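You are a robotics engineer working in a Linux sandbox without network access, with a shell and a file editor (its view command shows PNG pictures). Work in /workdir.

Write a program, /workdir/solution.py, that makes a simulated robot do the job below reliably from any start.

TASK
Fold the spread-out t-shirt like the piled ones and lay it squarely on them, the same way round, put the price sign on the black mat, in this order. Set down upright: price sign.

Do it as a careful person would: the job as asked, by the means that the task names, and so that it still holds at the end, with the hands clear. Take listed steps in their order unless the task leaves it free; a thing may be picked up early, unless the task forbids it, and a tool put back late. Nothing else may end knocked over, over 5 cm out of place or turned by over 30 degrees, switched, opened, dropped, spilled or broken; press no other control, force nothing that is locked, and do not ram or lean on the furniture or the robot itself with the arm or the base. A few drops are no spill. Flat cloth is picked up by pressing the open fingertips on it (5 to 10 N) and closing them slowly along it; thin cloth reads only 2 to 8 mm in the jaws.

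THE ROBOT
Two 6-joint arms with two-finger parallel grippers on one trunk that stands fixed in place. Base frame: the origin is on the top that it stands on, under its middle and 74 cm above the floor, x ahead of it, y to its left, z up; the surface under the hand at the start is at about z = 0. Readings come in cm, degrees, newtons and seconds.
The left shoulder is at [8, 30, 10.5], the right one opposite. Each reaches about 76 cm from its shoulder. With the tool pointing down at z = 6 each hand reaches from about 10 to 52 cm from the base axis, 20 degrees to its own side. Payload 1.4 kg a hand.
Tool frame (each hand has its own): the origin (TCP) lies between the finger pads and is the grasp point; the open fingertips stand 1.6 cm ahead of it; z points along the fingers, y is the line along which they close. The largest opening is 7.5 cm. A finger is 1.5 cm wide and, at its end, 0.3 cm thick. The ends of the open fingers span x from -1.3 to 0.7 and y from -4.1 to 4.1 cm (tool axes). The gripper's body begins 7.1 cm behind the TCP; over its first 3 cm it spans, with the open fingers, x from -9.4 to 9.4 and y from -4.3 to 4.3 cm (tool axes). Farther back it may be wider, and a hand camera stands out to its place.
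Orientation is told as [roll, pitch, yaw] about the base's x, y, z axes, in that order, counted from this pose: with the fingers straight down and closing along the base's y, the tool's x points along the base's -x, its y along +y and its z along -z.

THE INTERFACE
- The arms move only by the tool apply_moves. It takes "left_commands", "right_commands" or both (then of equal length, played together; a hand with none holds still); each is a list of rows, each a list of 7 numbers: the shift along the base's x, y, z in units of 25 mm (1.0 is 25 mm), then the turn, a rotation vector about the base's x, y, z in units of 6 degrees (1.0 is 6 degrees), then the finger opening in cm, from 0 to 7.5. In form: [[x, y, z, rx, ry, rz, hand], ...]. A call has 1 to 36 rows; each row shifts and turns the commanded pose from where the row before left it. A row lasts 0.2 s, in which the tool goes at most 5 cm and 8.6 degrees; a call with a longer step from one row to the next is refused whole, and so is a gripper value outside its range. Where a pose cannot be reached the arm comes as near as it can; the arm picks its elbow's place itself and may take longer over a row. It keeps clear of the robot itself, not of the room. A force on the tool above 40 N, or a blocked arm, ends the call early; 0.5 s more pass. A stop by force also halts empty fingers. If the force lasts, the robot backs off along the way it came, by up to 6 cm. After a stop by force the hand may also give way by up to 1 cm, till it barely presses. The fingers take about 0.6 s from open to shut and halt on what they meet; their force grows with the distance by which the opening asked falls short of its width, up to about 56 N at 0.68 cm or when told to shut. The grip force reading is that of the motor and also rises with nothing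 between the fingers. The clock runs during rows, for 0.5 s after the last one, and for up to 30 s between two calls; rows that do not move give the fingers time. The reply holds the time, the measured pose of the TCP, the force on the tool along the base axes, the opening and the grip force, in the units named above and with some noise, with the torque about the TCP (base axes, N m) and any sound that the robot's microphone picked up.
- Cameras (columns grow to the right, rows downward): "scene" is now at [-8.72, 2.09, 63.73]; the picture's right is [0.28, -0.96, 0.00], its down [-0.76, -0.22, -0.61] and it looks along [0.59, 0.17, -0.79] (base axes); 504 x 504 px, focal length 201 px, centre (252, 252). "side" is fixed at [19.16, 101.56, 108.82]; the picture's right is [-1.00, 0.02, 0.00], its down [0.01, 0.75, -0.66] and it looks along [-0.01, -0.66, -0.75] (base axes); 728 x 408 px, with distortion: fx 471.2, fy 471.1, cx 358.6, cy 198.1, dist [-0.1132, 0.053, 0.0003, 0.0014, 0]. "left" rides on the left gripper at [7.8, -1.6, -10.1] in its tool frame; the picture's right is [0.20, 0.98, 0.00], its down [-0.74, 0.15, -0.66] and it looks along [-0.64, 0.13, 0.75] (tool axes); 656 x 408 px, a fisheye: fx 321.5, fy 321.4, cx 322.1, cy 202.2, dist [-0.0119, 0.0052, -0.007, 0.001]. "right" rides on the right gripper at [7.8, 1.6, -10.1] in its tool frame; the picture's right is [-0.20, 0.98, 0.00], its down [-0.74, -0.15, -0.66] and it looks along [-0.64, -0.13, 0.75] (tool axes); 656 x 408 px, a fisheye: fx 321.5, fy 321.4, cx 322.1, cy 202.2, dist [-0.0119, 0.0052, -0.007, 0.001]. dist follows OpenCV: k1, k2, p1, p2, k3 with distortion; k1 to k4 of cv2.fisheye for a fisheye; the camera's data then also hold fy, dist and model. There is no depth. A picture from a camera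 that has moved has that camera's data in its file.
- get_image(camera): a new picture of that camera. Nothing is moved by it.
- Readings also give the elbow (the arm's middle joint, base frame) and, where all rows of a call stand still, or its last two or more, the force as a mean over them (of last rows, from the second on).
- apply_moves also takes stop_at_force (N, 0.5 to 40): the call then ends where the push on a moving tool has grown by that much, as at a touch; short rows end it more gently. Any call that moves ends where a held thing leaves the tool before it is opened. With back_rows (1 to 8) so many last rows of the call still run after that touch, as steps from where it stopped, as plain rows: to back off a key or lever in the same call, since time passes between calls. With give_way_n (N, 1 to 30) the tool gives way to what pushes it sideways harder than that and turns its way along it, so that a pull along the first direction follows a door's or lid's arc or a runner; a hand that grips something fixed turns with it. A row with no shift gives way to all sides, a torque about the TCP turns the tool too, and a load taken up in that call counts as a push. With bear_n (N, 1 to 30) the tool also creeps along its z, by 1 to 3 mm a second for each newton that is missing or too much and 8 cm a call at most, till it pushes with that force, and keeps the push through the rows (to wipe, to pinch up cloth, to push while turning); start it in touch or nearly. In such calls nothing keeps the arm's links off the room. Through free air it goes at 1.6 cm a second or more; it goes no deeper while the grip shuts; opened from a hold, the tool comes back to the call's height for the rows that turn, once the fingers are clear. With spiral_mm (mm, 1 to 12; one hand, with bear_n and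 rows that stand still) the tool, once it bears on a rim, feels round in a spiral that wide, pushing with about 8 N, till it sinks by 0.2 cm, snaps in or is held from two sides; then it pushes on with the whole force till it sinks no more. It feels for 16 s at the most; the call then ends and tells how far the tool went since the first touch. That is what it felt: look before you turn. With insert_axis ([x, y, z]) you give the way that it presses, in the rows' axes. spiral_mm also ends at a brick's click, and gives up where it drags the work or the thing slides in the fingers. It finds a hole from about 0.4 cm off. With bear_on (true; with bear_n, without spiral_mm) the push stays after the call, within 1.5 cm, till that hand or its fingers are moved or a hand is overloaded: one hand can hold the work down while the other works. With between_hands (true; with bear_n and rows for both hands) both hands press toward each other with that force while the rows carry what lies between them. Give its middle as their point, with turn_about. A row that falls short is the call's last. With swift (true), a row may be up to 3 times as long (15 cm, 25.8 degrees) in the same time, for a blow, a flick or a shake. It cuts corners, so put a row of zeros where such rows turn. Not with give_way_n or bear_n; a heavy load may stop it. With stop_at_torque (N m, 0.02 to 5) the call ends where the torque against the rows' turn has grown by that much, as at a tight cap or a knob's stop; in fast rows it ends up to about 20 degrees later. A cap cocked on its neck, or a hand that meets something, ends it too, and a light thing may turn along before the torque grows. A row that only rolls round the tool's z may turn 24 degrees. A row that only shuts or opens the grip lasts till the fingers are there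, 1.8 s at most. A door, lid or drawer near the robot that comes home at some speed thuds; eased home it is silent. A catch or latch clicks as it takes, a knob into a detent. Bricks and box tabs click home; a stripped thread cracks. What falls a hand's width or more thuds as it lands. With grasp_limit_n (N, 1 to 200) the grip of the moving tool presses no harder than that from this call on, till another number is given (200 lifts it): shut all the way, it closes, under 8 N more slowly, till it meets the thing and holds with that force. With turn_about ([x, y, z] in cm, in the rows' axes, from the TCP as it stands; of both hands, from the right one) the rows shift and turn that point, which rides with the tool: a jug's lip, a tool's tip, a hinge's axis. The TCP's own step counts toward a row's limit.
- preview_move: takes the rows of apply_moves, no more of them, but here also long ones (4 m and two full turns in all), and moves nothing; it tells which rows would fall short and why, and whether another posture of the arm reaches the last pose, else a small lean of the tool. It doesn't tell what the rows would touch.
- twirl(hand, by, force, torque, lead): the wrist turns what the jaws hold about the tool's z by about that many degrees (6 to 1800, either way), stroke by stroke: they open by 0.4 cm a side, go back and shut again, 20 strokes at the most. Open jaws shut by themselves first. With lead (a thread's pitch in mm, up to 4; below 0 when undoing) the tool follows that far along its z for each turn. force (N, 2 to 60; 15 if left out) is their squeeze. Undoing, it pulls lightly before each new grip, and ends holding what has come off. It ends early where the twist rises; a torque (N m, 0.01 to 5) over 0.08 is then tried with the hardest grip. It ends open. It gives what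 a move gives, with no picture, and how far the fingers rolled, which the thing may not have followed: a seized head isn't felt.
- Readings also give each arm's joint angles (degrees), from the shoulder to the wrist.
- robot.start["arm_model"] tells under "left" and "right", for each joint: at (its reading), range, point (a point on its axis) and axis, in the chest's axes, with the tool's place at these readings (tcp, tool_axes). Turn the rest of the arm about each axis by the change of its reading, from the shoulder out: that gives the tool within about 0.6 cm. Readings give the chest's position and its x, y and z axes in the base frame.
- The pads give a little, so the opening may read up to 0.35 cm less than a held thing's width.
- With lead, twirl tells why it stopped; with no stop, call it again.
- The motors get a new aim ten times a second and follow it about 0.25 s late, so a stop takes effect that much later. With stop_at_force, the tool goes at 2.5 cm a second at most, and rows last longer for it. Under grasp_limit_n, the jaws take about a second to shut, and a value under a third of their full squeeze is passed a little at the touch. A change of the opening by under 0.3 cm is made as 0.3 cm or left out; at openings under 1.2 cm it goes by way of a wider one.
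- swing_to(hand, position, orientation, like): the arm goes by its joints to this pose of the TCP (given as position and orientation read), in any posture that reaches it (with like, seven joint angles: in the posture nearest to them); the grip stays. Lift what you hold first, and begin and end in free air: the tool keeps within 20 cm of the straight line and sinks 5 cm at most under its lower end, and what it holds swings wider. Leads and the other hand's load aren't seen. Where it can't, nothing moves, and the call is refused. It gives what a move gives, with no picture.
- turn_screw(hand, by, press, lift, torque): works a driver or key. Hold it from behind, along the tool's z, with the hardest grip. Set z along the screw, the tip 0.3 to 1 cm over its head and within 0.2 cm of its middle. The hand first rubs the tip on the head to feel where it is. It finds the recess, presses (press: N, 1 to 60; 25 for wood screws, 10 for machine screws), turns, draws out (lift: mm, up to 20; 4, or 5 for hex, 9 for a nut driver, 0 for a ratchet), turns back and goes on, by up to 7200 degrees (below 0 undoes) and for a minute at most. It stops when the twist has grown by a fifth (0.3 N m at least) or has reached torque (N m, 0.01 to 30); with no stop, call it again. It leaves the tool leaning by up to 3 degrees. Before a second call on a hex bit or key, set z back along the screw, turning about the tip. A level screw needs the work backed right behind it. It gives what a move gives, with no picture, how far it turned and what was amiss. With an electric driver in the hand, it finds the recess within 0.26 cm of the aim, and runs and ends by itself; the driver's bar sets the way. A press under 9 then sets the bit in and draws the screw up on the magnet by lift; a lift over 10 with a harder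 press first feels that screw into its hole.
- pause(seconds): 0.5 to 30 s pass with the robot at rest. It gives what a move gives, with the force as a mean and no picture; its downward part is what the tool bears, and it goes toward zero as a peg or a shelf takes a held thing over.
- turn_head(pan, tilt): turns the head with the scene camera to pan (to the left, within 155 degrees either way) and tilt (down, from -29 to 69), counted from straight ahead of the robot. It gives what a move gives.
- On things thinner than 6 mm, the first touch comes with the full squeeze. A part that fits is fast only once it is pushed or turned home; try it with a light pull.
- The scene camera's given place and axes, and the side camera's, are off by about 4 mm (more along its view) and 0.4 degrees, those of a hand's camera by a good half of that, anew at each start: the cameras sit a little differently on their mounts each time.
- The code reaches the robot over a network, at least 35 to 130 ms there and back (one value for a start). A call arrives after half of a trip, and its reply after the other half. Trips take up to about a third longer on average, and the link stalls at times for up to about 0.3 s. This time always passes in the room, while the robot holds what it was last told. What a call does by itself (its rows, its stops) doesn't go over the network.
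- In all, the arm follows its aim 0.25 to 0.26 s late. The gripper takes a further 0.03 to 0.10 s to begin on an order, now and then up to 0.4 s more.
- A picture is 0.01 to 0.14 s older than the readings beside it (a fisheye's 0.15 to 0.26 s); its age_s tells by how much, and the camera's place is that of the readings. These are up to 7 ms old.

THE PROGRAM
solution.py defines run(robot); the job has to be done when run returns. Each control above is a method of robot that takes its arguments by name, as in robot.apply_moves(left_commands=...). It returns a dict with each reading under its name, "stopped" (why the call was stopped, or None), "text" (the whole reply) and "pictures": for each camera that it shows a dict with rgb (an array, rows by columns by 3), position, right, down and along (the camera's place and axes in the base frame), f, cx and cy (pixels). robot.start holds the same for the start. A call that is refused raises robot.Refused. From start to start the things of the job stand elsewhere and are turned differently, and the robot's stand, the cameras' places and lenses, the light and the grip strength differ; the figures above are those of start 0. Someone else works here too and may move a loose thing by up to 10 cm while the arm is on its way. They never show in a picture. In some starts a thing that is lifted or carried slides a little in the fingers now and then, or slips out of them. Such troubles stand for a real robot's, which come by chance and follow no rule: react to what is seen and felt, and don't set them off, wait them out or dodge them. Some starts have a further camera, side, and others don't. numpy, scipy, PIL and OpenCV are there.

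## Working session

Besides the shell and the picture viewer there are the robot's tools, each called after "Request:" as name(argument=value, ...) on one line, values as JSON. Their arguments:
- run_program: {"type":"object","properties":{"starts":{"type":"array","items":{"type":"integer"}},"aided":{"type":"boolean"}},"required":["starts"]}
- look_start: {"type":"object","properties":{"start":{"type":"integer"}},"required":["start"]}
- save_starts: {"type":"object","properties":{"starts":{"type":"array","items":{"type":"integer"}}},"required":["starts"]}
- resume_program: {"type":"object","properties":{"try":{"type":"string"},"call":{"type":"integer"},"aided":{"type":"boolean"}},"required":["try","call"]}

Start 0 reads:
time_s: 0.0
left_position: [39.76, 29.49, 11.51]
left_orientation: [-0.6, 0.7, 0.2]
left_wrist_force: [-0.2, -0.6, 0.3]
left_wrist_torque: [0.0, -0.01, 0.0]
left_opening: 7.51
left_grasp_force: 0.1
left_joint angles: [0.5, 25.2, 0.0, 76.1, 79.4, 89.4, 0.7]
left_elbow: [19.19, 29.9, 34.39]
right_position: [39.8, -29.38, 12.22]
right_orientation: [0.7, 1.1, -0.3]
right_wrist_force: [1.0, 0.3, 0.5]
right_wrist_torque: [0.03, 0.01, 0.02]
right_opening: 7.51
right_grasp_force: 0.0
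right_joint angles: [0.6, 25.8, 0.0, 73.7, 81.6, 89.3, 0.9]
right_elbow: [19.49, -29.89, 34.31]
chest position: [-0.0, -0.0, 10.5]
chest axes: [[1.0, 0.0, 0.0], [0.0, 1.0, 0.0], [0.0, 0.0, 1.0]]
head pan, tilt: [16.0, 52.1]
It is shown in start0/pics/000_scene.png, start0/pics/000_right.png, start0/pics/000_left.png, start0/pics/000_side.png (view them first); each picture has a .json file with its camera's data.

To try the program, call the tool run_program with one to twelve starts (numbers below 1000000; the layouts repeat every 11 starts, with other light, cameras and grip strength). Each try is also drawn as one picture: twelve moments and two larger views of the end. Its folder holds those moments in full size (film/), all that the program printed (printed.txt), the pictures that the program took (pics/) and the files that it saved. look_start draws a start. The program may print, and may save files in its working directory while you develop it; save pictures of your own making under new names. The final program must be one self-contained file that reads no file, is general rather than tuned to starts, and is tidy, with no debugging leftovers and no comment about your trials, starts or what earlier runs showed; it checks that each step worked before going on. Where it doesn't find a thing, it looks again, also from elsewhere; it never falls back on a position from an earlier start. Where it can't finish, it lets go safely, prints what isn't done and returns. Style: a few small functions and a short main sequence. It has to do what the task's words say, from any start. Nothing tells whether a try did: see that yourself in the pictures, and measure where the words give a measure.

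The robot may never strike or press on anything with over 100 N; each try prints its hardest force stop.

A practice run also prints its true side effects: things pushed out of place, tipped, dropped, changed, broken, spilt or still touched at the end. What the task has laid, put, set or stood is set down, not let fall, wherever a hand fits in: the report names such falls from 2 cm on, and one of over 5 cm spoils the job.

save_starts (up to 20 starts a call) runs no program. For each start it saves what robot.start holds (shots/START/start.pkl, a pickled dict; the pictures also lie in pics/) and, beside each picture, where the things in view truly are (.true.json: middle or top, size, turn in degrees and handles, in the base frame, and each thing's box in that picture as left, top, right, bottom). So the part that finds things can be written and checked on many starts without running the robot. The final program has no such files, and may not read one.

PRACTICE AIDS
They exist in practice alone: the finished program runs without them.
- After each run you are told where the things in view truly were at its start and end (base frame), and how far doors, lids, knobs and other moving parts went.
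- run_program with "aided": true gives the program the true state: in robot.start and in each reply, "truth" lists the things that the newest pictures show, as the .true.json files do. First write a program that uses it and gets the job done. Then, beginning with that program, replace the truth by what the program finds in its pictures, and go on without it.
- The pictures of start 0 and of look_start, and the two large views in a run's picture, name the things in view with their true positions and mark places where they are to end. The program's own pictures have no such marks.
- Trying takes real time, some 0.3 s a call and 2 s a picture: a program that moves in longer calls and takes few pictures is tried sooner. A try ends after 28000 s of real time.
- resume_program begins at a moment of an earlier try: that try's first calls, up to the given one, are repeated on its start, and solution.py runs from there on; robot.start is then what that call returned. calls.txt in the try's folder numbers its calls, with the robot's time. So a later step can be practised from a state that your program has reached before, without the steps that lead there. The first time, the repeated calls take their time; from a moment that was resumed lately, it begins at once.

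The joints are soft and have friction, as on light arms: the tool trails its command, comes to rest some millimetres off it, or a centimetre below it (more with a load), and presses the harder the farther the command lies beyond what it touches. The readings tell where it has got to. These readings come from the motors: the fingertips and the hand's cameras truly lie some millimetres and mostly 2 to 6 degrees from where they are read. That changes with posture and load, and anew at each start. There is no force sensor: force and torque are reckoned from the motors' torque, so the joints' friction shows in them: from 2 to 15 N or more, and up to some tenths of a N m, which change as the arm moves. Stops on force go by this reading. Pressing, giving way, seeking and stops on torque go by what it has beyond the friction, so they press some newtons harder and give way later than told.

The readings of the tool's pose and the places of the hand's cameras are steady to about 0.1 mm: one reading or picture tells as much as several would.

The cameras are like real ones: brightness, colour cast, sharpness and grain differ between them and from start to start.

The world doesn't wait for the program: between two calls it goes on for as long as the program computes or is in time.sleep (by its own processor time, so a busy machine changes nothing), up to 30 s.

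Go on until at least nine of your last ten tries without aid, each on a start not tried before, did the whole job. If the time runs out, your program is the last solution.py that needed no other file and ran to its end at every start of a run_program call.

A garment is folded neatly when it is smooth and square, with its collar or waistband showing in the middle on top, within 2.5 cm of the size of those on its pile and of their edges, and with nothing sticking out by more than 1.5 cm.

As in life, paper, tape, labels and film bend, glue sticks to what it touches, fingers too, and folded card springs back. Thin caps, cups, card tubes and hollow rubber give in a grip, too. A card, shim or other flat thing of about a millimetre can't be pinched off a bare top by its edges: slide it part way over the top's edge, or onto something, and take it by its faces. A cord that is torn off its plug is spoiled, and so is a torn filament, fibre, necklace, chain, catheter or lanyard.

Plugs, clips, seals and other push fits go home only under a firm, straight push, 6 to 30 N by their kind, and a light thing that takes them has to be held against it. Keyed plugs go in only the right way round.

```bash
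cd /workdir && ls -laR . | head -50 && cat start0/pics/*.json && nproc && free -g && python3 -c "import cv2, numpy, scipy; print(cv2.__version__, numpy.__version__, scipy.__version__)"
```

```text
.:
total 16
drwxr-xr-x  4 agent agent 4096 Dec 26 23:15 .
drwxr-xr-x 22 root  root  4096 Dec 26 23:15 ..
drwxr-xr-x  2 agent agent 4096 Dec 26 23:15 pics
drwxr-xr-x  3 agent agent 4096 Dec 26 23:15 start0

./pics:
total 8
drwxr-xr-x 2 agent agent 4096 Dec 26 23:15 .
drwxr-xr-x 4 agent agent 4096 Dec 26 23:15 ..

./start0:
total 12
drwxr-xr-x 3 agent agent 4096 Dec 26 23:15 .
drwxr-xr-x 4 agent agent 4096 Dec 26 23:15 ..
drwxr-xr-x 2 agent agent 4096 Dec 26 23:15 pics

./start0/pics:
total 1540
drwxr-xr-x 2 agent agent   4096 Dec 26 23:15 .
drwxr-xr-x 3 agent agent   4096 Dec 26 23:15 ..
-rw-r--r-- 1 agent agent    266 Jan  1  1970 000_left.json
-rw-r--r-- 1 agent agent 332379 Jan  1  1970 000_left.png
-rw-r--r-- 1 agent agent    271 Jan  1  1970 000_right.json
-rw-r--r-- 1 agent agent 350123 Jan  1  1970 000_right.png
-rw-r--r-- 1 agent agent    191 Jan  1  1970 000_scene.json
-rw-r--r-- 1 agent agent 410210 Jan  1  1970 000_scene.png
-rw-r--r-- 1 agent agent    272 Jan  1  1970 000_side.json
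-rw-r--r-- 1 agent agent 447213 Jan  1  1970 000_side.png
{"position": [32.04, 27.85, 21.74], "right": [-0.2064, 0.9785, -0.007], "down": [0.746, 0.162, 0.646], "along": [0.6332, 0.128, -0.7634], "f": 321.5, "cx": 322.1, "cy": 202.2, "fy": 321.4, "dist": [-0.0119, 0.0052, -0.007, 0.001], "model": "fisheye", "age_s": 0.182}{"position": [32.03, -27.81, 22.46], "right": [0.2093, 0.9778, 0.0083], "down": [0.7494, -0.1659, 0.641], "along": [0.6281, -0.1279, -0.7675], "f": 321.5, "cx": 322.1, "cy": 202.2, "fy": 321.4, "dist": [-0.0119, 0.0052, -0.007, 0.001], "model": "fisheye", "age_s": 0.227}{"position": [-8.72, 2.09, 63.73], "right": [0.2753, -0.9614, 0.0], "down": [-0.759, -0.2173, -0.6137], "along": [0.59, 0.1689, -0.7895], "f": 201.4, "cx": 252.0, "cy": 252.0, "age_s": 0.079}{"position": [19.16, 101.56, 108.82], "right": [-0.9999, 0.016, 0.0], "down": [0.012, 0.7477, -0.6639], "along": [-0.0106, -0.6638, -0.7478], "f": 471.2, "cx": 358.6, "cy": 198.1, "fy": 471.1, "dist": [-0.1132, 0.053, 0.0003, 0.0014, 0], "model": "radial", "age_s": 0.085}2
               total        used        free      shared  buff/cache   available
Mem:               3           0           3           0           0           3
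Swap:              0           0           0
4.12.0 2.3.5 1.16.1
```

View /workdir/start0/pics/000_scene.png

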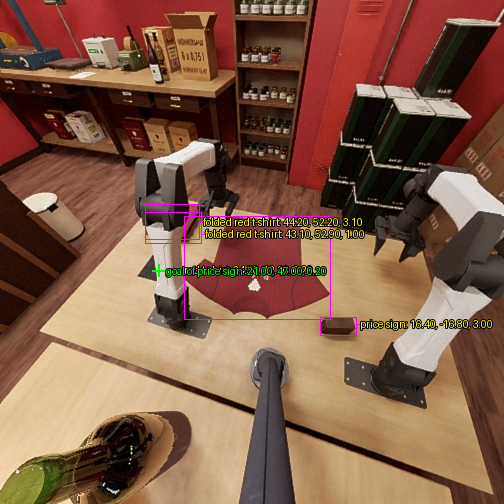

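View /workdir/start0/pics/000_side.png

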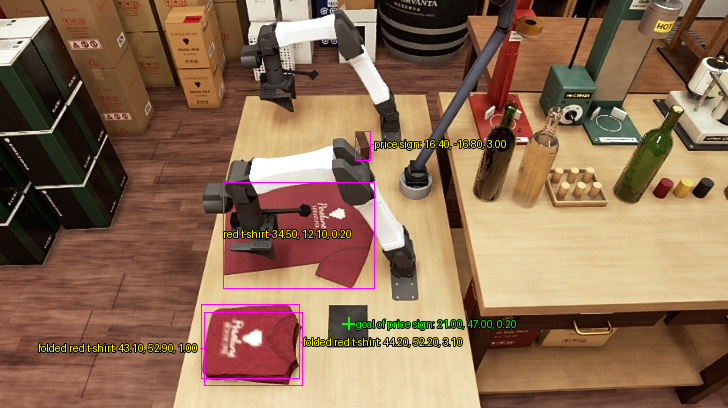

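View /workdir/start0/pics/000_left.png

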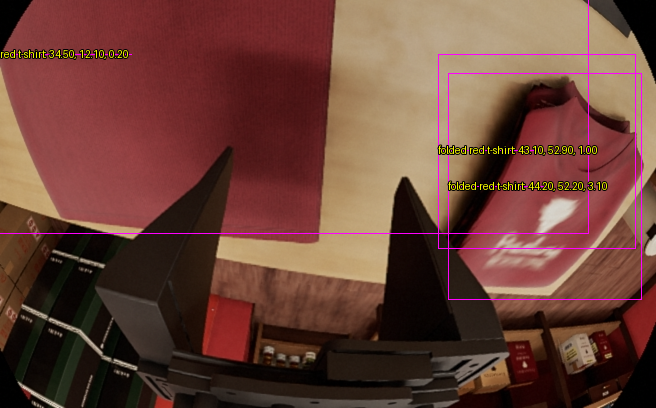

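View /workdir/start0/pics/000_right.png

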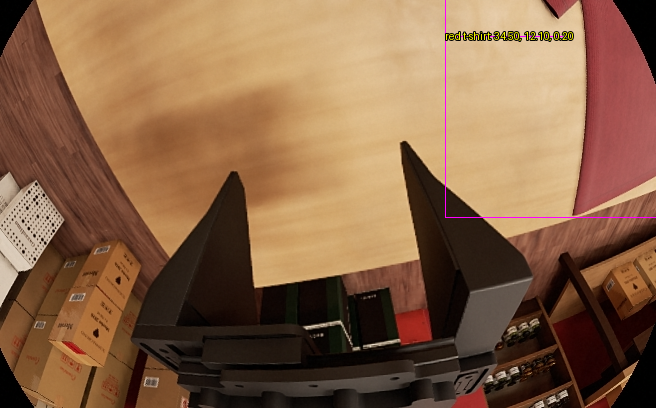

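Request:
save_starts(starts=[0,1,2,3,4,5,6,7,8,9,10,11,12,13,14,15,16,17,18,19])

```text
shots/0: start.pkl, pics/000_scene.true.json, pics/000_right.true.json, pics/000_left.true.json, pics/000_side.true.json
shots/1: start.pkl, pics/000_scene.true.json, pics/000_right.true.json, pics/000_left.true.json, pics/000_side.true.json
shots/2: start.pkl, pics/000_scene.true.json, pics/000_right.true.json, pics/000_left.true.json, pics/000_side.true.json
shots/3: start.pkl, pics/000_scene.true.json, pics/000_right.true.json, pics/000_left.true.json, pics/000_side.true.json
shots/4: start.pkl, pics/000_scene.true.json, pics/000_right.true.json, pics/000_left.true.json, pics/000_side.true.json
shots/5: start.pkl, pics/000_scene.true.json, pics/000_right.true.json, pics/000_left.true.json, pics/000_side.true.json
shots/6: start.pkl, pics/000_scene.true.json, pics/000_right.true.json, pics/000_left.true.json, pics/000_side.true.json
shots/7: start.pkl, pics/000_scene.true.json, pics/000_right.true.json, pics/000_left.true.json, pics/000_side.true.json
shots/8: start.pkl, pics/000_scene.true.json, pics/000_right.true.json, pics/000_left.true.json, pics/000_side.true.json
shots/9: start.pkl, pics/000_scene.true.json, pics/000_right.true.json, pics/000_left.true.json, pics/000_side.true.json
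shots/10: start.pkl, pics/000_scene.true.json, pics/000_right.true.json, pics/000_left.true.json, pics/000_side.true.json
shots/11: start.pkl, pics/000_scene.true.json, pics/000_right.true.json, pics/000_left.true.json, pics/000_side.true.json
shots/12: start.pkl, pics/000_scene.true.json, pics/000_right.true.json, pics/000_left.true.json, pics/000_side.true.json
shots/13: start.pkl, pics/000_scene.true.json, pics/000_right.true.json, pics/000_left.true.json, pics/000_side.true.json
shots/14: start.pkl, pics/000_scene.true.json, pics/000_right.true.json, pics/000_left.true.json, pics/000_side.true.json
shots/15: start.pkl, pics/000_scene.true.json, pics/000_right.true.json, pics/000_left.true.json, pics/000_side.true.json
shots/16: start.pkl, pics/000_scene.true.json, pics/000_right.true.json, pics/000_left.true.json, pics/000_side.true.json
shots/17: start.pkl, pics/000_scene.true.json, pics/000_right.true.json, pics/000_left.true.json, pics/000_side.true.json
shots/18: start.pkl, pics/000_scene.true.json, pics/000_right.true.json, pics/000_left.true.json, pics/000_side.true.json
shots/19: start.pkl, pics/000_scene.true.json, pics/000_right.true.json, pics/000_left.true.json, pics/000_side.true.json
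```

```bash
cd /workdir && ls shots/0/pics && cat shots/0/pics/000_side.true.json && echo && python3 -c "
import pickle, numpy as np
s=pickle.load(open('shots/0/start.pkl','rb'))
for k,v in s.items():
    if k=='pictures':
        for c,p in v.items(): print(c,{a:(b if a!='rgb' else b.shape) for a,b in p.items()})
    else: print(k,':',v)
"
python3 - <<'E'
import json,glob,pickle
for i in range(20):
    s=pickle.load(open(f'/workdir/shots/{i}/start.pkl','rb'))
    print(i, list(s['pictures']), s['pictures']['scene']['position'], s['pictures']['scene']['f'], s.get('head pan, tilt'))
    seen={}
    for f in glob.glob(f'/workdir/shots/{i}/pics/*.true.json'):
        d=json.load(open(f))
        for t in (d if isinstance(d,list) else d.get('things',d)):
            t=dict(t); t.pop('box',None)
            seen[json.dumps(t)]=1
    for k in sorted(seen): print('    ',k)
E
```

```text
000_left.json
000_left.png
000_left.true.json
000_right.json
000_right.png
000_right.true.json
000_scene.json
000_scene.png
000_scene.true.json
000_side.json
000_side.png
000_side.true.json
{"time_s": 0.0, "things": [{"name": "red t-shirt", "centre": [34.5, 12.1, 0.2], "corners": [[26.9, -14.5, 0.3], [59.9, -0.9, 0.2], [54.9, 32.0, 0.2], [19.4, 35.4, 0.3]], "top_z": 0.8, "own_corners": [[59.9, -0.9, 0.2], [54.9, 32.0, 0.2], [19.4, 35.4, 0.3], [26.9, -14.5, 0.3]], "lies_open": 1.0, "neck": [14.4, 9.1, 0.2], "box": [223, 182, 374, 288]}, {"name": "price sign", "centre": [16.4, -16.8, 3.0], "size": [8.0, 3.2, 6.0], "yaw": 103.0, "tilt": 0, "foot_top_z": [0.0, 6.0], "box": [355, 131, 370, 160]}, {"name": "black mat", "top": [21.0, 47.0, 0.2], "size": [11.6, 10.0], "yaw": 90.0}, {"name": "folded red t-shirt", "centre": [44.2, 52.2, 3.1], "size": [18.9, 22.9, 2.1], "yaw": 91.0, "tilt": 0, "foot_top_z":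 [2.1, 4.2], "box": [201, 304, 299, 378]}, {"name": "folded red t-shirt", "centre": [43.1, 52.9, 1.0], "size": [18.9, 22.9, 2.1], "yaw": 89.0, "tilt": 0, "foot_top_z": [-0.2, 2.2], "box": [204, 312, 302, 385]}]}
stopped : None
text : time_s: 0.0
left_position: [39.76, 29.49, 11.51]
left_orientation: [-0.6, 0.7, 0.2]
left_wrist_force: [-0.2, -0.6, 0.3]
left_wrist_torque: [0.0, -0.01, 0.0]
left_opening: 7.51
left_grasp_force: 0.1
left_joint angles: [0.5, 25.2, 0.0, 76.1, 79.4, 89.4, 0.7]
left_elbow: [19.19, 29.9, 34.39]
right_position: [39.8, -29.38, 12.22]
right_orientation: [0.7, 1.1, -0.3]
right_wrist_force: [1.0, 0.3, 0.5]
right_wrist_torque: [0.03, 0.01, 0.02]
right_opening: 7.51
right_grasp_force: 0.0
right_joint angles: [0.6, 25.8, 0.0, 73.7, 81.6, 89.3, 0.9]
right_elbow: [19.49, -29.89, 34.31]
chest position: [-0.0, -0.0, 10.5]
chest axes: [[1.0, 0.0, 0.0], [0.0, 1.0, 0.0], [0.0, 0.0, 1.0]]
head pan, tilt: [16.0, 52.1]
time_s : 0.0
left_position : [39.76, 29.49, 11.51]
left_orientation : [-0.6, 0.7, 0.2]
left_wrist_force : [-0.2, -0.6, 0.3]
left_wrist_torque : [0.0, -0.01, 0.0]
left_opening : 7.51
left_grasp_force : 0.1
left_joint angles : [0.5, 25.2, 0.0, 76.1, 79.4, 89.4, 0.7]
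left_elbow : [19.19, 29.9, 34.39]
right_position : [39.8, -29.38, 12.22]
right_orientation : [0.7, 1.1, -0.3]
right_wrist_force : [1.0, 0.3, 0.5]
right_wrist_torque : [0.03, 0.01, 0.02]
right_opening : 7.51
right_grasp_force : 0.0
right_joint angles : [0.6, 25.8, 0.0, 73.7, 81.6, 89.3, 0.9]
right_elbow : [19.49, -29.89, 34.31]
chest position : [-0.0, -0.0, 10.5]
chest axes : [[1.0, 0.0, 0.0], [0.0, 1.0, 0.0], [0.0, 0.0, 1.0]]
head pan, tilt : [16.0, 52.1]
scene {'position': array([-8.72,  2.09, 63.73]), 'right': array([ 0.2753, -0.9614,  0.    ]), 'down': array([-0.759 , -0.2173, -0.6137]), 'along': array([ 0.59  ,  0.1689, -0.7895]), 'f': 201.4, 'cx': 252.0, 'cy': 252.0, 'age_s': 0.079, 'rgb': (504, 504, 3)}
right {'position': array([ 32.03, -27.81,  22.46]), 'right': array([0.2093, 0.9778, 0.0083]), 'down': array([ 0.7494, -0.1659,  0.641 ]), 'along': array([ 0.6281, -0.1279, -0.7675]), 'f': 321.5, 'cx': 322.1, 'cy': 202.2, 'fy': 321.4, 'dist': array([-0.0119,  0.0052, -0.007 ,  0.001 ]), 'model': 'fisheye', 'age_s': 0.227, 'rgb': (408, 656, 3)}
left {'position': array([32.04, 27.85, 21.74]), 'right': array([-0.2064,  0.9785, -0.007 ]), 'down': array([0.746, 0.162, 0.646]), 'along': array([ 0.6332,  0.128 , -0.7634]), 'f': 321.5, 'cx': 322.1, 'cy': 202.2, 'fy': 321.4, 'dist': array([-0.0119,  0.0052, -0.007 ,  0.001 ]), 'model': 'fisheye', 'age_s': 0.182, 'rgb': (408, 656, 3)}
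side {'position': array([ 19.16, 101.56, 108.82]), 'right': array([-0.9999,  0.016 ,  0.    ]), 'down': array([ 0.012 ,  0.7477, -0.6639]), 'along': array([-0.0106, -0.6638, -0.7478]), 'f': 471.2, 'cx': 358.6, 'cy': 198.1, 'fy': 471.1, 'dist': array([-0.1132,  0.053 ,  0.0003,  0.0014,  0.    ]), 'model': 'radial', 'age_s': 0.085, 'rgb': (408, 728, 3)}
arm_model : {'left': {'at': [0.51, 25.2, 0.0, 76.09, 79.43, 89.42, 0.72], 'range': [[-148.0, 173.0], [-88.0, 118.0], [0.0, 0.0], [2.0, 175.0], [-88.0, 88.0], [2.0, 178.0], [-118.0, 118.0]], 'point': [[6.0, 30.0, -4.09], [8.0, 29.98, 0.0], [8.0, 29.98, 0.0], [19.24, 29.88, 23.89], [44.44, 29.66, 24.98], [48.3, 29.63, 17.53], [44.3, 29.63, 14.05]], 'axis': [[0.0, 0.0, -1.0], [0.0089, 1.0, 0.0], [0.0, 0.0, 0.0], [0.0089, 1.0, 0.0], [0.0089, 1.0, 0.0], [0.9999, -0.0089, -0.0126], [0.0127, 0.01, 0.9999]], 'slides': [False, False, False, False, False, False, False], 'tcp': [39.74, 29.48, 1.01], 'tool_axes': [[-0.9999, -0.0037, 0.0128], [-0.0038, 0.9999, -0.0099], [-0.0127, -0.01, -0.9999]]}, 'right': {'at': [0.57, 25.82, 0.0, 73.67, 81.59, 89.31, 0.91], 'range': [[-148.0, 173.0], [-88.0, 118.0], [0.0, 0.0], [2.0, 175.0], [-88.0, 88.0], [2.0, 178.0], [-118.0, 118.0]], 'point': [[6.0, -30.0, -4.09], [8.0, -29.98, 0.0], [8.0, -29.98, 0.0], [19.5, -29.86, 23.77], [44.65, -29.61, 25.65], [48.46, -29.58, 18.18], [44.44, -29.57, 14.72]], 'axis': [[0.0, 0.0, 1.0], [-0.01, 1.0, 0.0], [0.0, 0.0, 0.0], [-0.01, 1.0, 0.0], [-0.01, 1.0, 0.0], [-0.9998, -0.01, 0.0187], [-0.0188, 0.0119, -0.9998]], 'slides': [False, False, False, False, False, False, False], 'tcp': [39.8, -29.39, 1.71], 'tool_axes': [[-0.9998, 0.006, 0.0189], [0.0062, 0.9999, 0.0118], [-0.0188, 0.0119, -0.9998]]}}
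0 ['scene', 'right', 'left', 'side'] [-8.72  2.09 63.73] 201.4 [16.0, 52.1]
     {"name": "black mat", "top": [21.0, 47.0, 0.2], "size": [11.6, 10.0], "yaw": 90.0}
     {"name": "folded red t-shirt", "centre": [43.1, 52.9, 1.0], "size": [18.9, 22.9, 2.1], "yaw": 89.0, "tilt": 0, "foot_top_z": [-0.2, 2.2]}
     {"name": "folded red t-shirt", "centre": [44.2, 52.2, 3.1], "size": [18.9, 22.9, 2.1], "yaw": 91.0, "tilt": 0, "foot_top_z": [2.1, 4.2]}
     {"name": "price sign", "centre": [16.4, -16.8, 3.0], "size": [8.0, 3.2, 6.0], "yaw": 103.0, "tilt": 0, "foot_top_z": [0.0, 6.0]}
     {"name": "red t-shirt", "centre": [34.5, 12.1, 0.2], "corners": [[26.9, -14.5, 0.3], [59.9, -0.9, 0.2], [54.9, 32.0, 0.2], [19.4, 35.4, 0.3]], "top_z": 0.8, "own_corners": [[59.9, -0.9, 0.2], [54.9, 32.0, 0.2], [19.4, 35.4, 0.3], [26.9, -14.5, 0.3]], "lies_open": 1.0, "neck": [14.4, 9.1, 0.2]}
1 ['scene', 'right', 'left', 'side'] [-10.19   1.53  62.09] 229.5 [14.8, 65.9]
     {"name": "black mat", "top": [21.0, 47.0, 0.2], "size": [11.6, 10.0], "yaw": 90.0}
     {"name": "folded red t-shirt", "centre": [43.1, 52.9, 1.0], "size": [18.9, 22.9, 2.1], "yaw": 89.0, "tilt": 0, "foot_top_z": [-0.2, 2.2]}
     {"name": "folded red t-shirt", "centre": [44.2, 52.2, 3.1], "size": [18.9, 22.9, 2.1], "yaw": 91.0, "tilt": 0, "foot_top_z": [2.1, 4.2]}
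     {"name": "price sign", "centre": [5.8, -14.6, 3.0], "size": [8.0, 3.2, 6.0], "yaw": 131.0, "tilt": 0, "foot_top_z": [0.0, 6.0]}
     {"name": "red t-shirt", "centre": [29.6, 3.5, 0.2], "corners": [[22.9, -23.4, 0.3], [55.4, -8.7, 0.2], [49.3, 24.1, 0.2], [13.7, 26.2, 0.2]], "top_z": 0.8, "own_corners": [[55.4, -8.7, 0.2], [49.3, 24.1, 0.2], [13.7, 26.2, 0.2], [22.9, -23.4, 0.3]], "lies_open": 1.0, "neck": [9.7, -0.2, 0.2]}
2 ['scene', 'right', 'left', 'side'] [-9.3   2.38 63.15] 250.1 [19.6, 56.7]
     {"name": "black mat", "top": [21.0, 47.0, 0.2], "size": [11.6, 10.0], "yaw": 90.0}
     {"name": "folded red t-shirt", "centre": [43.1, 52.9, 1.0], "size": [18.9, 22.9, 2.1], "yaw": 89.0, "tilt": 0, "foot_top_z": [-0.2, 2.2]}
     {"name": "folded red t-shirt", "centre": [44.2, 52.2, 3.1], "size": [18.9, 22.9, 2.1], "yaw": 91.0, "tilt": 0, "foot_top_z": [2.1, 4.2]}
     {"name": "price sign", "centre": [10.7, -14.0, 3.0], "size": [8.0, 3.2, 6.0], "yaw": -60.0, "tilt": 0, "foot_top_z": [0.0, 6.0]}
     {"name": "red t-shirt", "centre": [31.8, 7.8, 0.2], "corners": [[21.6, -18.0, 0.3], [55.8, -7.6, 0.2], [54.0, 25.6, 0.2], [19.0, 32.4, 0.3]], "top_z": 0.9, "own_corners": [[55.8, -7.6, 0.2], [54.0, 25.6, 0.2], [19.0, 32.4, 0.3], [21.6, -18.0, 0.3]], "lies_open": 1.0, "neck": [11.5, 6.7, 0.2]}
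3 ['scene', 'right', 'left', 'side'] [-10.24   2.23  62.23] 243.5 [21.2, 64.6]
     {"name": "black mat", "top": [21.0, 47.0, 0.2], "size": [11.6, 10.0], "yaw": 90.0}
     {"name": "folded red t-shirt", "centre": [43.1, 52.9, 1.0], "size": [18.9, 22.9, 2.1], "yaw": 89.0, "tilt": 0, "foot_top_z": [-0.2, 2.2]}
     {"name": "folded red t-shirt", "centre": [44.2, 52.2, 3.1], "size": [18.9, 22.9, 2.1], "yaw": 91.0, "tilt": 0, "foot_top_z": [2.1, 4.2]}
     {"name": "price sign", "centre": [2.1, -13.1, 3.0], "size": [8.0, 3.2, 6.0], "yaw": -128.0, "tilt": 0, "foot_top_z": [0.0, 6.0]}
     {"name": "red t-shirt", "centre": [35.4, 11.7, 0.2], "corners": [[25.8, -14.3, 0.3], [59.7, -3.3, 0.2], [57.3, 29.9, 0.2], [22.2, 36.0, 0.3]], "top_z": 0.9, "own_corners": [[59.7, -3.3, 0.2], [57.3, 29.9, 0.2], [22.2, 36.0, 0.3], [25.8, -14.3, 0.3]], "lies_open": 1.0, "neck": [15.2, 10.2, 0.2]}
4 ['scene', 'right', 'left', 'side'] [-10.19   2.08  62.23] 245.7 [19.6, 64.6]
     {"name": "black mat", "top": [21.0, 47.0, 0.2], "size": [11.6, 10.0], "yaw": 90.0}
     {"name": "folded red t-shirt", "centre": [43.1, 52.9, 1.0], "size": [18.9, 22.9, 2.1], "yaw": 89.0, "tilt": 0, "foot_top_z": [-0.2, 2.2]}
     {"name": "folded red t-shirt", "centre": [44.2, 52.2, 3.1], "size": [18.9, 22.9, 2.1], "yaw": 91.0, "tilt": 0, "foot_top_z": [2.1, 4.2]}
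     {"name": "price sign", "centre": [7.7, -9.5, 3.0], "size": [8.0, 3.2, 6.0], "yaw": -133.0, "tilt": 0, "foot_top_z": [0.0, 6.0]}
     {"name": "red t-shirt", "centre": [33.3, 11.3, 0.2], "corners": [[24.5, -15.0, 0.3], [58.1, -2.8, 0.2], [54.6, 30.3, 0.2], [19.2, 35.2, 0.3]], "top_z": 0.9, "own_corners": [[58.1, -2.8, 0.2], [54.6, 30.3, 0.2], [19.2, 35.2, 0.3], [24.5, -15.0, 0.3]], "lies_open": 1.0, "neck": [13.1, 9.2, 0.2]}
5 ['scene', 'right', 'left', 'side'] [-10.33   2.54  62.27] 213.2 [24.0, 64.3]
     {"name": "black mat", "top": [21.0, 47.0, 0.2], "size": [11.6, 10.0], "yaw": 90.0}
     {"name": "folded red t-shirt", "centre": [43.1, 52.9, 1.0], "size": [18.9, 22.9, 2.1], "yaw": 89.0, "tilt": 0, "foot_top_z": [-0.2, 2.2]}
     {"name": "folded red t-shirt", "centre": [44.2, 52.2, 3.1], "size": [18.9, 22.9, 2.1], "yaw": 91.0, "tilt": 0, "foot_top_z": [2.1, 4.2]}
     {"name": "price sign", "centre": [1.6, -12.9, 3.0], "size": [8.0, 3.2, 6.0], "yaw": -110.0, "tilt": 0, "foot_top_z": [0.0, 6.0]}
     {"name": "red t-shirt", "centre": [31.8, 12.5, 0.2], "corners": [[21.1, -13.1, 0.3], [55.5, -3.4, 0.2], [54.4, 29.8, 0.2], [19.5, 37.3, 0.3]], "top_z": 0.8, "own_corners": [[55.5, -3.4, 0.2], [54.4, 29.8, 0.2], [19.5, 37.3, 0.3], [21.1, -13.1, 0.3]], "lies_open": 1.0, "neck": [11.5, 11.8, 0.2]}
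6 ['scene', 'right', 'left', 'side'] [-10.04   1.61  62.23] 208.8 [15.1, 64.6]
     {"name": "black mat", "top": [21.0, 47.0, 0.2], "size": [11.6, 10.0], "yaw": 90.0}
     {"name": "folded red t-shirt", "centre": [43.1, 52.9, 1.0], "size": [18.9, 22.9, 2.1], "yaw": 89.0, "tilt": 0, "foot_top_z": [-0.2, 2.2]}
     {"name": "folded red t-shirt", "centre": [44.2, 52.2, 3.1], "size": [18.9, 22.9, 2.1], "yaw": 91.0, "tilt": 0, "foot_top_z": [2.1, 4.2]}
     {"name": "price sign", "centre": [1.7, -17.4, 3.0], "size": [8.0, 3.2, 6.0], "yaw": -119.0, "tilt": 0, "foot_top_z": [0.0, 6.0]}
     {"name": "red t-shirt", "centre": [34.2, 5.0, 0.2], "corners": [[23.4, -20.5, 0.3], [57.8, -11.1, 0.2], [56.9, 22.2, 0.2], [22.1, 29.9, 0.3]], "top_z": 0.9, "own_corners": [[57.8, -11.1, 0.2], [56.9, 22.2, 0.2], [22.1, 29.9, 0.3], [23.4, -20.5, 0.3]], "lies_open": 1.0, "neck": [13.9, 4.5, 0.2]}
7 ['scene', 'right', 'left', 'side'] [-9.83  1.64 62.41] 220.2 [14.9, 62.9]
     {"name": "black mat", "top": [21.0, 47.0, 0.2], "size": [11.6, 10.0], "yaw": 90.0}
     {"name": "folded red t-shirt", "centre": [43.1, 52.9, 1.0], "size": [18.9, 22.9, 2.1], "yaw": 89.0, "tilt": 0, "foot_top_z": [-0.2, 2.2]}
     {"name": "folded red t-shirt", "centre": [44.2, 52.2, 3.1], "size": [18.9, 22.9, 2.1], "yaw": 91.0, "tilt": 0, "foot_top_z": [2.1, 4.2]}
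     {"name": "price sign", "centre": [2.7, -16.4, 3.0], "size": [8.0, 3.2, 6.0], "yaw": 53.0, "tilt": 0, "foot_top_z": [0.0, 6.0]}
     {"name": "red t-shirt", "centre": [30.3, 8.9, 0.2], "corners": [[19.1, -16.4, 0.3], [53.7, -7.5, 0.2], [53.3, 25.8, 0.2], [18.9, 33.9, 0.2]], "top_z": 1.1, "own_corners": [[53.7, -7.5, 0.2], [53.3, 25.8, 0.2], [18.9, 33.9, 0.2], [19.1, -16.4, 0.3]], "lies_open": 1.0, "neck": [10.1, 8.7, 0.2]}
8 ['scene', 'right', 'left', 'side'] [-9.01  2.15 63.4 ] 226.6 [17.1, 54.7]
     {"name": "black mat", "top": [21.0, 47.0, 0.2], "size": [11.6, 10.0], "yaw": 90.0}
     {"name": "folded red t-shirt", "centre": [43.1, 52.9, 1.0], "size": [18.9, 22.9, 2.1], "yaw": 89.0, "tilt": 0, "foot_top_z": [-0.2, 2.2]}
     {"name": "folded red t-shirt", "centre": [44.2, 52.2, 3.1], "size": [18.9, 22.9, 2.1], "yaw": 91.0, "tilt": 0, "foot_top_z": [2.1, 4.2]}
     {"name": "price sign", "centre": [10.0, -11.1, 3.0], "size": [8.0, 3.2, 6.0], "yaw": 103.0, "tilt": 0, "foot_top_z": [0.0, 6.0]}
     {"name": "red t-shirt", "centre": [31.0, 8.1, 0.2], "corners": [[23.4, -18.5, 0.3], [56.4, -4.9, 0.2], [51.4, 28.0, 0.2], [15.9, 31.4, 0.3]], "top_z": 0.9, "own_corners": [[56.4, -4.9, 0.2], [51.4, 28.0, 0.2], [15.9, 31.4, 0.3], [23.4, -18.5, 0.3]], "lies_open": 1.0, "neck": [10.9, 5.1, 0.2]}
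9 ['scene', 'right', 'left', 'side'] [-10.06   2.06  62.32] 207.6 [19.2, 63.7]
     {"name": "black mat", "top": [21.0, 47.0, 0.2], "size": [11.6, 10.0], "yaw": 90.0}
     {"name": "folded red t-shirt", "centre": [43.1, 52.9, 1.0], "size": [18.9, 22.9, 2.1], "yaw": 89.0, "tilt": 0, "foot_top_z": [-0.2, 2.2]}
     {"name": "folded red t-shirt", "centre": [44.2, 52.2, 3.1], "size": [18.9, 22.9, 2.1], "yaw": 91.0, "tilt": 0, "foot_top_z": [2.1, 4.2]}
     {"name": "price sign", "centre": [4.0, -15.4, 3.0], "size": [8.0, 3.2, 6.0], "yaw": -16.0, "tilt": 0, "foot_top_z": [0.0, 6.0]}
     {"name": "red t-shirt", "centre": [35.3, 10.4, 0.2], "corners": [[24.3, -15.0, 0.3], [58.7, -5.9, 0.2], [58.1, 27.4, 0.2], [23.4, 35.4, 0.3]], "top_z": 0.8, "own_corners": [[58.7, -5.9, 0.2], [58.1, 27.4, 0.2], [23.4, 35.4, 0.3], [24.3, -15.0, 0.3]], "lies_open": 1.0, "neck": [15.0, 10.0, 0.2]}
10 ['scene', 'right', 'left', 'side'] [-10.73   2.    61.8 ] 223.4 [20.7, 68.8]
     {"name": "black mat", "top": [21.0, 47.0, 0.2], "size": [11.6, 10.0], "yaw": 90.0}
     {"name": "folded red t-shirt", "centre": [43.1, 52.9, 1.0], "size": [18.9, 22.9, 2.1], "yaw": 89.0, "tilt": 0, "foot_top_z": [-0.2, 2.2]}
     {"name": "folded red t-shirt", "centre": [44.2, 52.2, 3.1], "size": [18.9, 22.9, 2.1], "yaw": 91.0, "tilt": 0, "foot_top_z": [2.1, 4.2]}
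     {"name": "price sign", "centre": [0.3, -15.2, 3.0], "size": [8.0, 3.2, 6.0], "yaw": 38.0, "tilt": 0, "foot_top_z": [0.0, 6.0]}
     {"name": "red t-shirt", "centre": [34.0, 10.3, 0.2], "corners": [[25.2, -16.0, 0.3], [58.8, -3.8, 0.2], [55.3, 29.3, 0.2], [19.9, 34.2, 0.3]], "top_z": 0.8, "own_corners": [[58.8, -3.8, 0.2], [55.3, 29.3, 0.2], [19.9, 34.2, 0.3], [25.2, -16.0, 0.3]], "lies_open": 1.0, "neck": [13.8, 8.2, 0.2]}
11 ['scene', 'right', 'left', 'side'] [-10.67   1.98  61.83] 237.9 [20.3, 68.4]
     {"name": "black mat", "top": [21.0, 47.0, 0.2], "size": [11.6, 10.0], "yaw": 90.0}
     {"name": "folded red t-shirt", "centre": [43.1, 52.9, 1.0], "size": [18.9, 22.9, 2.1], "yaw": 89.0, "tilt": 0, "foot_top_z": [-0.2, 2.2]}
     {"name": "folded red t-shirt", "centre": [44.2, 52.2, 3.1], "size": [18.9, 22.9, 2.1], "yaw": 91.0, "tilt": 0, "foot_top_z": [2.1, 4.2]}
     {"name": "price sign", "centre": [16.4, -16.8, 3.0], "size": [8.0, 3.2, 6.0], "yaw": 103.0, "tilt": 0, "foot_top_z": [0.0, 6.0]}
     {"name": "red t-shirt", "centre": [34.5, 12.1, 0.2], "corners": [[26.9, -14.5, 0.3], [59.9, -0.9, 0.2], [54.9, 32.0, 0.2], [19.4, 35.4, 0.3]], "top_z": 0.8, "own_corners": [[59.9, -0.9, 0.2], [54.9, 32.0, 0.2], [19.4, 35.4, 0.3], [26.9, -14.5, 0.3]], "lies_open": 1.0, "neck": [14.4, 9.1, 0.2]}
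12 ['scene', 'right', 'left', 'side'] [-10.04   1.62  62.23] 255.8 [15.2, 64.6]
     {"name": "black mat", "top": [21.0, 47.0, 0.2], "size": [11.6, 10.0], "yaw": 90.0}
     {"name": "folded red t-shirt", "centre": [43.1, 52.9, 1.0], "size": [18.9, 22.9, 2.1], "yaw": 89.0, "tilt": 0, "foot_top_z": [-0.2, 2.2]}
     {"name": "folded red t-shirt", "centre": [44.2, 52.2, 3.1], "size": [18.9, 22.9, 2.1], "yaw": 91.0, "tilt": 0, "foot_top_z": [2.1, 4.2]}
     {"name": "price sign", "centre": [5.8, -14.6, 3.0], "size": [8.0, 3.2, 6.0], "yaw": 131.0, "tilt": 0, "foot_top_z": [0.0, 6.0]}
     {"name": "red t-shirt", "centre": [29.6, 3.5, 0.2], "corners": [[22.9, -23.4, 0.3], [55.4, -8.7, 0.2], [49.3, 24.1, 0.2], [13.7, 26.2, 0.2]], "top_z": 0.8, "own_corners": [[55.4, -8.7, 0.2], [49.3, 24.1, 0.2], [13.7, 26.2, 0.2], [22.9, -23.4, 0.3]], "lies_open": 1.0, "neck": [9.7, -0.2, 0.2]}
13 ['scene', 'right', 'left', 'side'] [-9.56  2.41 62.91] 259.7 [20.5, 58.7]
     {"name": "black mat", "top": [21.0, 47.0, 0.2], "size": [11.6, 10.0], "yaw": 90.0}
     {"name": "folded red t-shirt", "centre": [43.1, 52.9, 1.0], "size": [18.9, 22.9, 2.1], "yaw": 89.0, "tilt": 0, "foot_top_z": [-0.2, 2.2]}
     {"name": "folded red t-shirt", "centre": [44.2, 52.2, 3.1], "size": [18.9, 22.9, 2.1], "yaw": 91.0, "tilt": 0, "foot_top_z": [2.1, 4.2]}
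     {"name": "price sign", "centre": [10.7, -14.0, 3.0], "size": [8.0, 3.2, 6.0], "yaw": -60.0, "tilt": 0, "foot_top_z": [0.0, 6.0]}
     {"name": "red t-shirt", "centre": [31.8, 7.8, 0.2], "corners": [[21.6, -18.0, 0.3], [55.8, -7.6, 0.2], [54.0, 25.6, 0.2], [19.0, 32.4, 0.3]], "top_z": 0.9, "own_corners": [[55.8, -7.6, 0.2], [54.0, 25.6, 0.2], [19.0, 32.4, 0.3], [21.6, -18.0, 0.3]], "lies_open": 1.0, "neck": [11.5, 6.7, 0.2]}
14 ['scene', 'right', 'left', 'side'] [-10.77   2.15  61.75] 202.4 [22.4, 68.8]
     {"name": "black mat", "top": [21.0, 47.0, 0.2], "size": [11.6, 10.0], "yaw": 90.0}
     {"name": "folded red t-shirt", "centre": [43.1, 52.9, 1.0], "size": [18.9, 22.9, 2.1], "yaw": 89.0, "tilt": 0, "foot_top_z": [-0.2, 2.2]}
     {"name": "folded red t-shirt", "centre": [44.2, 52.2, 3.1], "size": [18.9, 22.9, 2.1], "yaw": 91.0, "tilt": 0, "foot_top_z": [2.1, 4.2]}
     {"name": "price sign", "centre": [2.1, -13.1, 3.0], "size": [8.0, 3.2, 6.0], "yaw": -128.0, "tilt": 0, "foot_top_z": [0.0, 6.0]}
     {"name": "red t-shirt", "centre": [35.4, 11.7, 0.2], "corners": [[25.8, -14.3, 0.3], [59.7, -3.3, 0.2], [57.3, 29.9, 0.2], [22.2, 36.0, 0.3]], "top_z": 0.9, "own_corners": [[59.7, -3.3, 0.2], [57.3, 29.9, 0.2], [22.2, 36.0, 0.3], [25.8, -14.3, 0.3]], "lies_open": 1.0, "neck": [15.2, 10.2, 0.2]}
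15 ['scene', 'right', 'left', 'side'] [-10.01   2.34  62.45] 258.0 [21.4, 62.5]
     {"name": "black mat", "top": [21.0, 47.0, 0.2], "size": [11.6, 10.0], "yaw": 90.0}
     {"name": "folded red t-shirt", "centre": [43.1, 52.9, 1.0], "size": [18.9, 22.9, 2.1], "yaw": 89.0, "tilt": 0, "foot_top_z": [-0.2, 2.2]}
     {"name": "folded red t-shirt", "centre": [44.2, 52.2, 3.1], "size": [18.9, 22.9, 2.1], "yaw": 91.0, "tilt": 0, "foot_top_z": [2.1, 4.2]}
     {"name": "price sign", "centre": [7.7, -9.5, 3.0], "size": [8.0, 3.2, 6.0], "yaw": -133.0, "tilt": 0, "foot_top_z": [0.0, 6.0]}
     {"name": "red t-shirt", "centre": [33.3, 11.3, 0.2], "corners": [[24.5, -15.0, 0.3], [58.1, -2.8, 0.2], [54.6, 30.3, 0.2], [19.2, 35.2, 0.3]], "top_z": 0.9, "own_corners": [[58.1, -2.8, 0.2], [54.6, 30.3, 0.2], [19.2, 35.2, 0.3], [24.5, -15.0, 0.3]], "lies_open": 1.0, "neck": [13.1, 9.2, 0.2]}
16 ['scene', 'right', 'left', 'side'] [-9.93  2.66 62.65] 219.9 [23.7, 60.8]
     {"name": "black mat", "top": [21.0, 47.0, 0.2], "size": [11.6, 10.0], "yaw": 90.0}
     {"name": "folded red t-shirt", "centre": [43.1, 52.9, 1.0], "size": [18.9, 22.9, 2.1], "yaw": 89.0, "tilt": 0, "foot_top_z": [-0.2, 2.2]}
     {"name": "folded red t-shirt", "centre": [44.2, 52.2, 3.1], "size": [18.9, 22.9, 2.1], "yaw": 91.0, "tilt": 0, "foot_top_z": [2.1, 4.2]}
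     {"name": "price sign", "centre": [1.6, -12.9, 3.0], "size": [8.0, 3.2, 6.0], "yaw": -110.0, "tilt": 0, "foot_top_z": [0.0, 6.0]}
     {"name": "red t-shirt", "centre": [31.8, 12.5, 0.2], "corners": [[21.1, -13.1, 0.3], [55.5, -3.4, 0.2], [54.4, 29.8, 0.2], [19.5, 37.3, 0.3]], "top_z": 0.8, "own_corners": [[55.5, -3.4, 0.2], [54.4, 29.8, 0.2], [19.5, 37.3, 0.3], [21.1, -13.1, 0.3]], "lies_open": 1.0, "neck": [11.5, 11.8, 0.2]}
17 ['scene', 'right', 'left', 'side'] [-9.97  2.16 62.43] 191.7 [19.6, 62.7]
     {"name": "black mat", "top": [21.0, 47.0, 0.2], "size": [11.6, 10.0], "yaw": 90.0}
     {"name": "folded red t-shirt", "centre": [43.1, 52.9, 1.0], "size": [18.9, 22.9, 2.1], "yaw": 89.0, "tilt": 0, "foot_top_z": [-0.2, 2.2]}
     {"name": "folded red t-shirt", "centre": [44.2, 52.2, 3.1], "size": [18.9, 22.9, 2.1], "yaw": 91.0, "tilt": 0, "foot_top_z": [2.1, 4.2]}
     {"name": "price sign", "centre": [1.7, -17.4, 3.0], "size": [8.0, 3.2, 6.0], "yaw": -119.0, "tilt": 0, "foot_top_z": [0.0, 6.0]}
     {"name": "red t-shirt", "centre": [34.2, 5.0, 0.2], "corners": [[23.4, -20.5, 0.3], [57.8, -11.1, 0.2], [56.9, 22.2, 0.2], [22.1, 29.9, 0.3]], "top_z": 0.9, "own_corners": [[57.8, -11.1, 0.2], [56.9, 22.2, 0.2], [22.1, 29.9, 0.3], [23.4, -20.5, 0.3]], "lies_open": 1.0, "neck": [13.9, 4.5, 0.2]}
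18 ['scene', 'right', 'left', 'side'] [-10.3    2.02  62.13] 227.8 [19.6, 65.6]
     {"name": "black mat", "top": [21.0, 47.0, 0.2], "size": [11.6, 10.0], "yaw": 90.0}
     {"name": "folded red t-shirt", "centre": [43.1, 52.9, 1.0], "size": [18.9, 22.9, 2.1], "yaw": 89.0, "tilt": 0, "foot_top_z": [-0.2, 2.2]}
     {"name": "folded red t-shirt", "centre": [44.2, 52.2, 3.1], "size": [18.9, 22.9, 2.1], "yaw": 91.0, "tilt": 0, "foot_top_z": [2.1, 4.2]}
     {"name": "price sign", "centre": [2.7, -16.4, 3.0], "size": [8.0, 3.2, 6.0], "yaw": 53.0, "tilt": 0, "foot_top_z": [0.0, 6.0]}
     {"name": "red t-shirt", "centre": [30.3, 8.9, 0.2], "corners": [[19.1, -16.4, 0.3], [53.7, -7.5, 0.2], [53.3, 25.8, 0.2], [18.9, 33.9, 0.2]], "top_z": 1.1, "own_corners": [[53.7, -7.5, 0.2], [53.3, 25.8, 0.2], [18.9, 33.9, 0.2], [19.1, -16.4, 0.3]], "lies_open": 1.0, "neck": [10.1, 8.7, 0.2]}
19 ['scene', 'right', 'left', 'side'] [-9.83  2.24 62.58] 209.1 [19.9, 61.4]
     {"name": "black mat", "top": [21.0, 47.0, 0.2], "size": [11.6, 10.0], "yaw": 90.0}
     {"name": "folded red t-shirt", "centre": [43.1, 52.9, 1.0], "size": [18.9, 22.9, 2.1], "yaw": 89.0, "tilt": 0, "foot_top_z": [-0.2, 2.2]}
     {"name": "folded red t-shirt", "centre": [44.2, 52.2, 3.1], "size": [18.9, 22.9, 2.1], "yaw": 91.0, "tilt": 0, "foot_top_z": [2.1, 4.2]}
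     {"name": "price sign", "centre": [10.0, -11.1, 3.0], "size": [8.0, 3.2, 6.0], "yaw": 103.0, "tilt": 0, "foot_top_z": [0.0, 6.0]}
     {"name": "red t-shirt", "centre": [31.0, 8.1, 0.2], "corners": [[23.4, -18.5, 0.3], [56.4, -4.9, 0.2], [51.4, 28.0, 0.2], [15.9, 31.4, 0.3]], "top_z": 0.9, "own_corners": [[56.4, -4.9, 0.2], [51.4, 28.0, 0.2], [15.9, 31.4, 0.3], [23.4, -18.5, 0.3]], "lies_open": 1.0, "neck": [10.9, 5.1, 0.2]}
```

```bash
cd /workdir && mkdir -p tmp && python3 - <<'E'
import pickle, numpy as np, cv2
ims=[]
for i in range(12):
    s=pickle.load(open(f'shots/{i}/start.pkl','rb'))
    ims.append(s['pictures']['scene']['rgb'][:,:,::-1])
cv2.imwrite('tmp/scenes.png',np.vstack([np.hstack(ims[r*4:r*4+4]) for r in range(3)]))
ims=[]
for i in range(6):
    s=pickle.load(open(f'shots/{i}/start.pkl','rb'))
    p=s['pictures']['side']; print(p['position'],p['rgb'].shape,p['f'])
    ims.append(cv2.resize(p['rgb'][:,:,::-1],(728,408)))
cv2.imwrite('tmp/sides.png',np.vstack([np.hstack(ims[r*2:r*2+2]) for r in range(3)]))
s=pickle.load(open(f'shots/0/start.pkl','rb'))
im=s['pictures']['side']['rgb'][:,:,::-1]
cv2.imwrite('tmp/z.png',cv2.resize(im[120:408,170:460],None,fx=4,fy=4,interpolation=cv2.INTER_CUBIC))
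E
```

```text
[ 19.16 101.56 108.82] (408, 728, 3) 471.2
[77.08 48.47 76.38] (408, 728, 3) 432.2
[-35.32  45.8   89.36] (408, 728, 3) 504.1
[ 12.8  -57.17  84.39] (408, 728, 3) 421.9
[  2.86 -64.3   72.36] (408, 728, 3) 504.1
[-50.52  55.14  77.54] (408, 728, 3) 504.1
```

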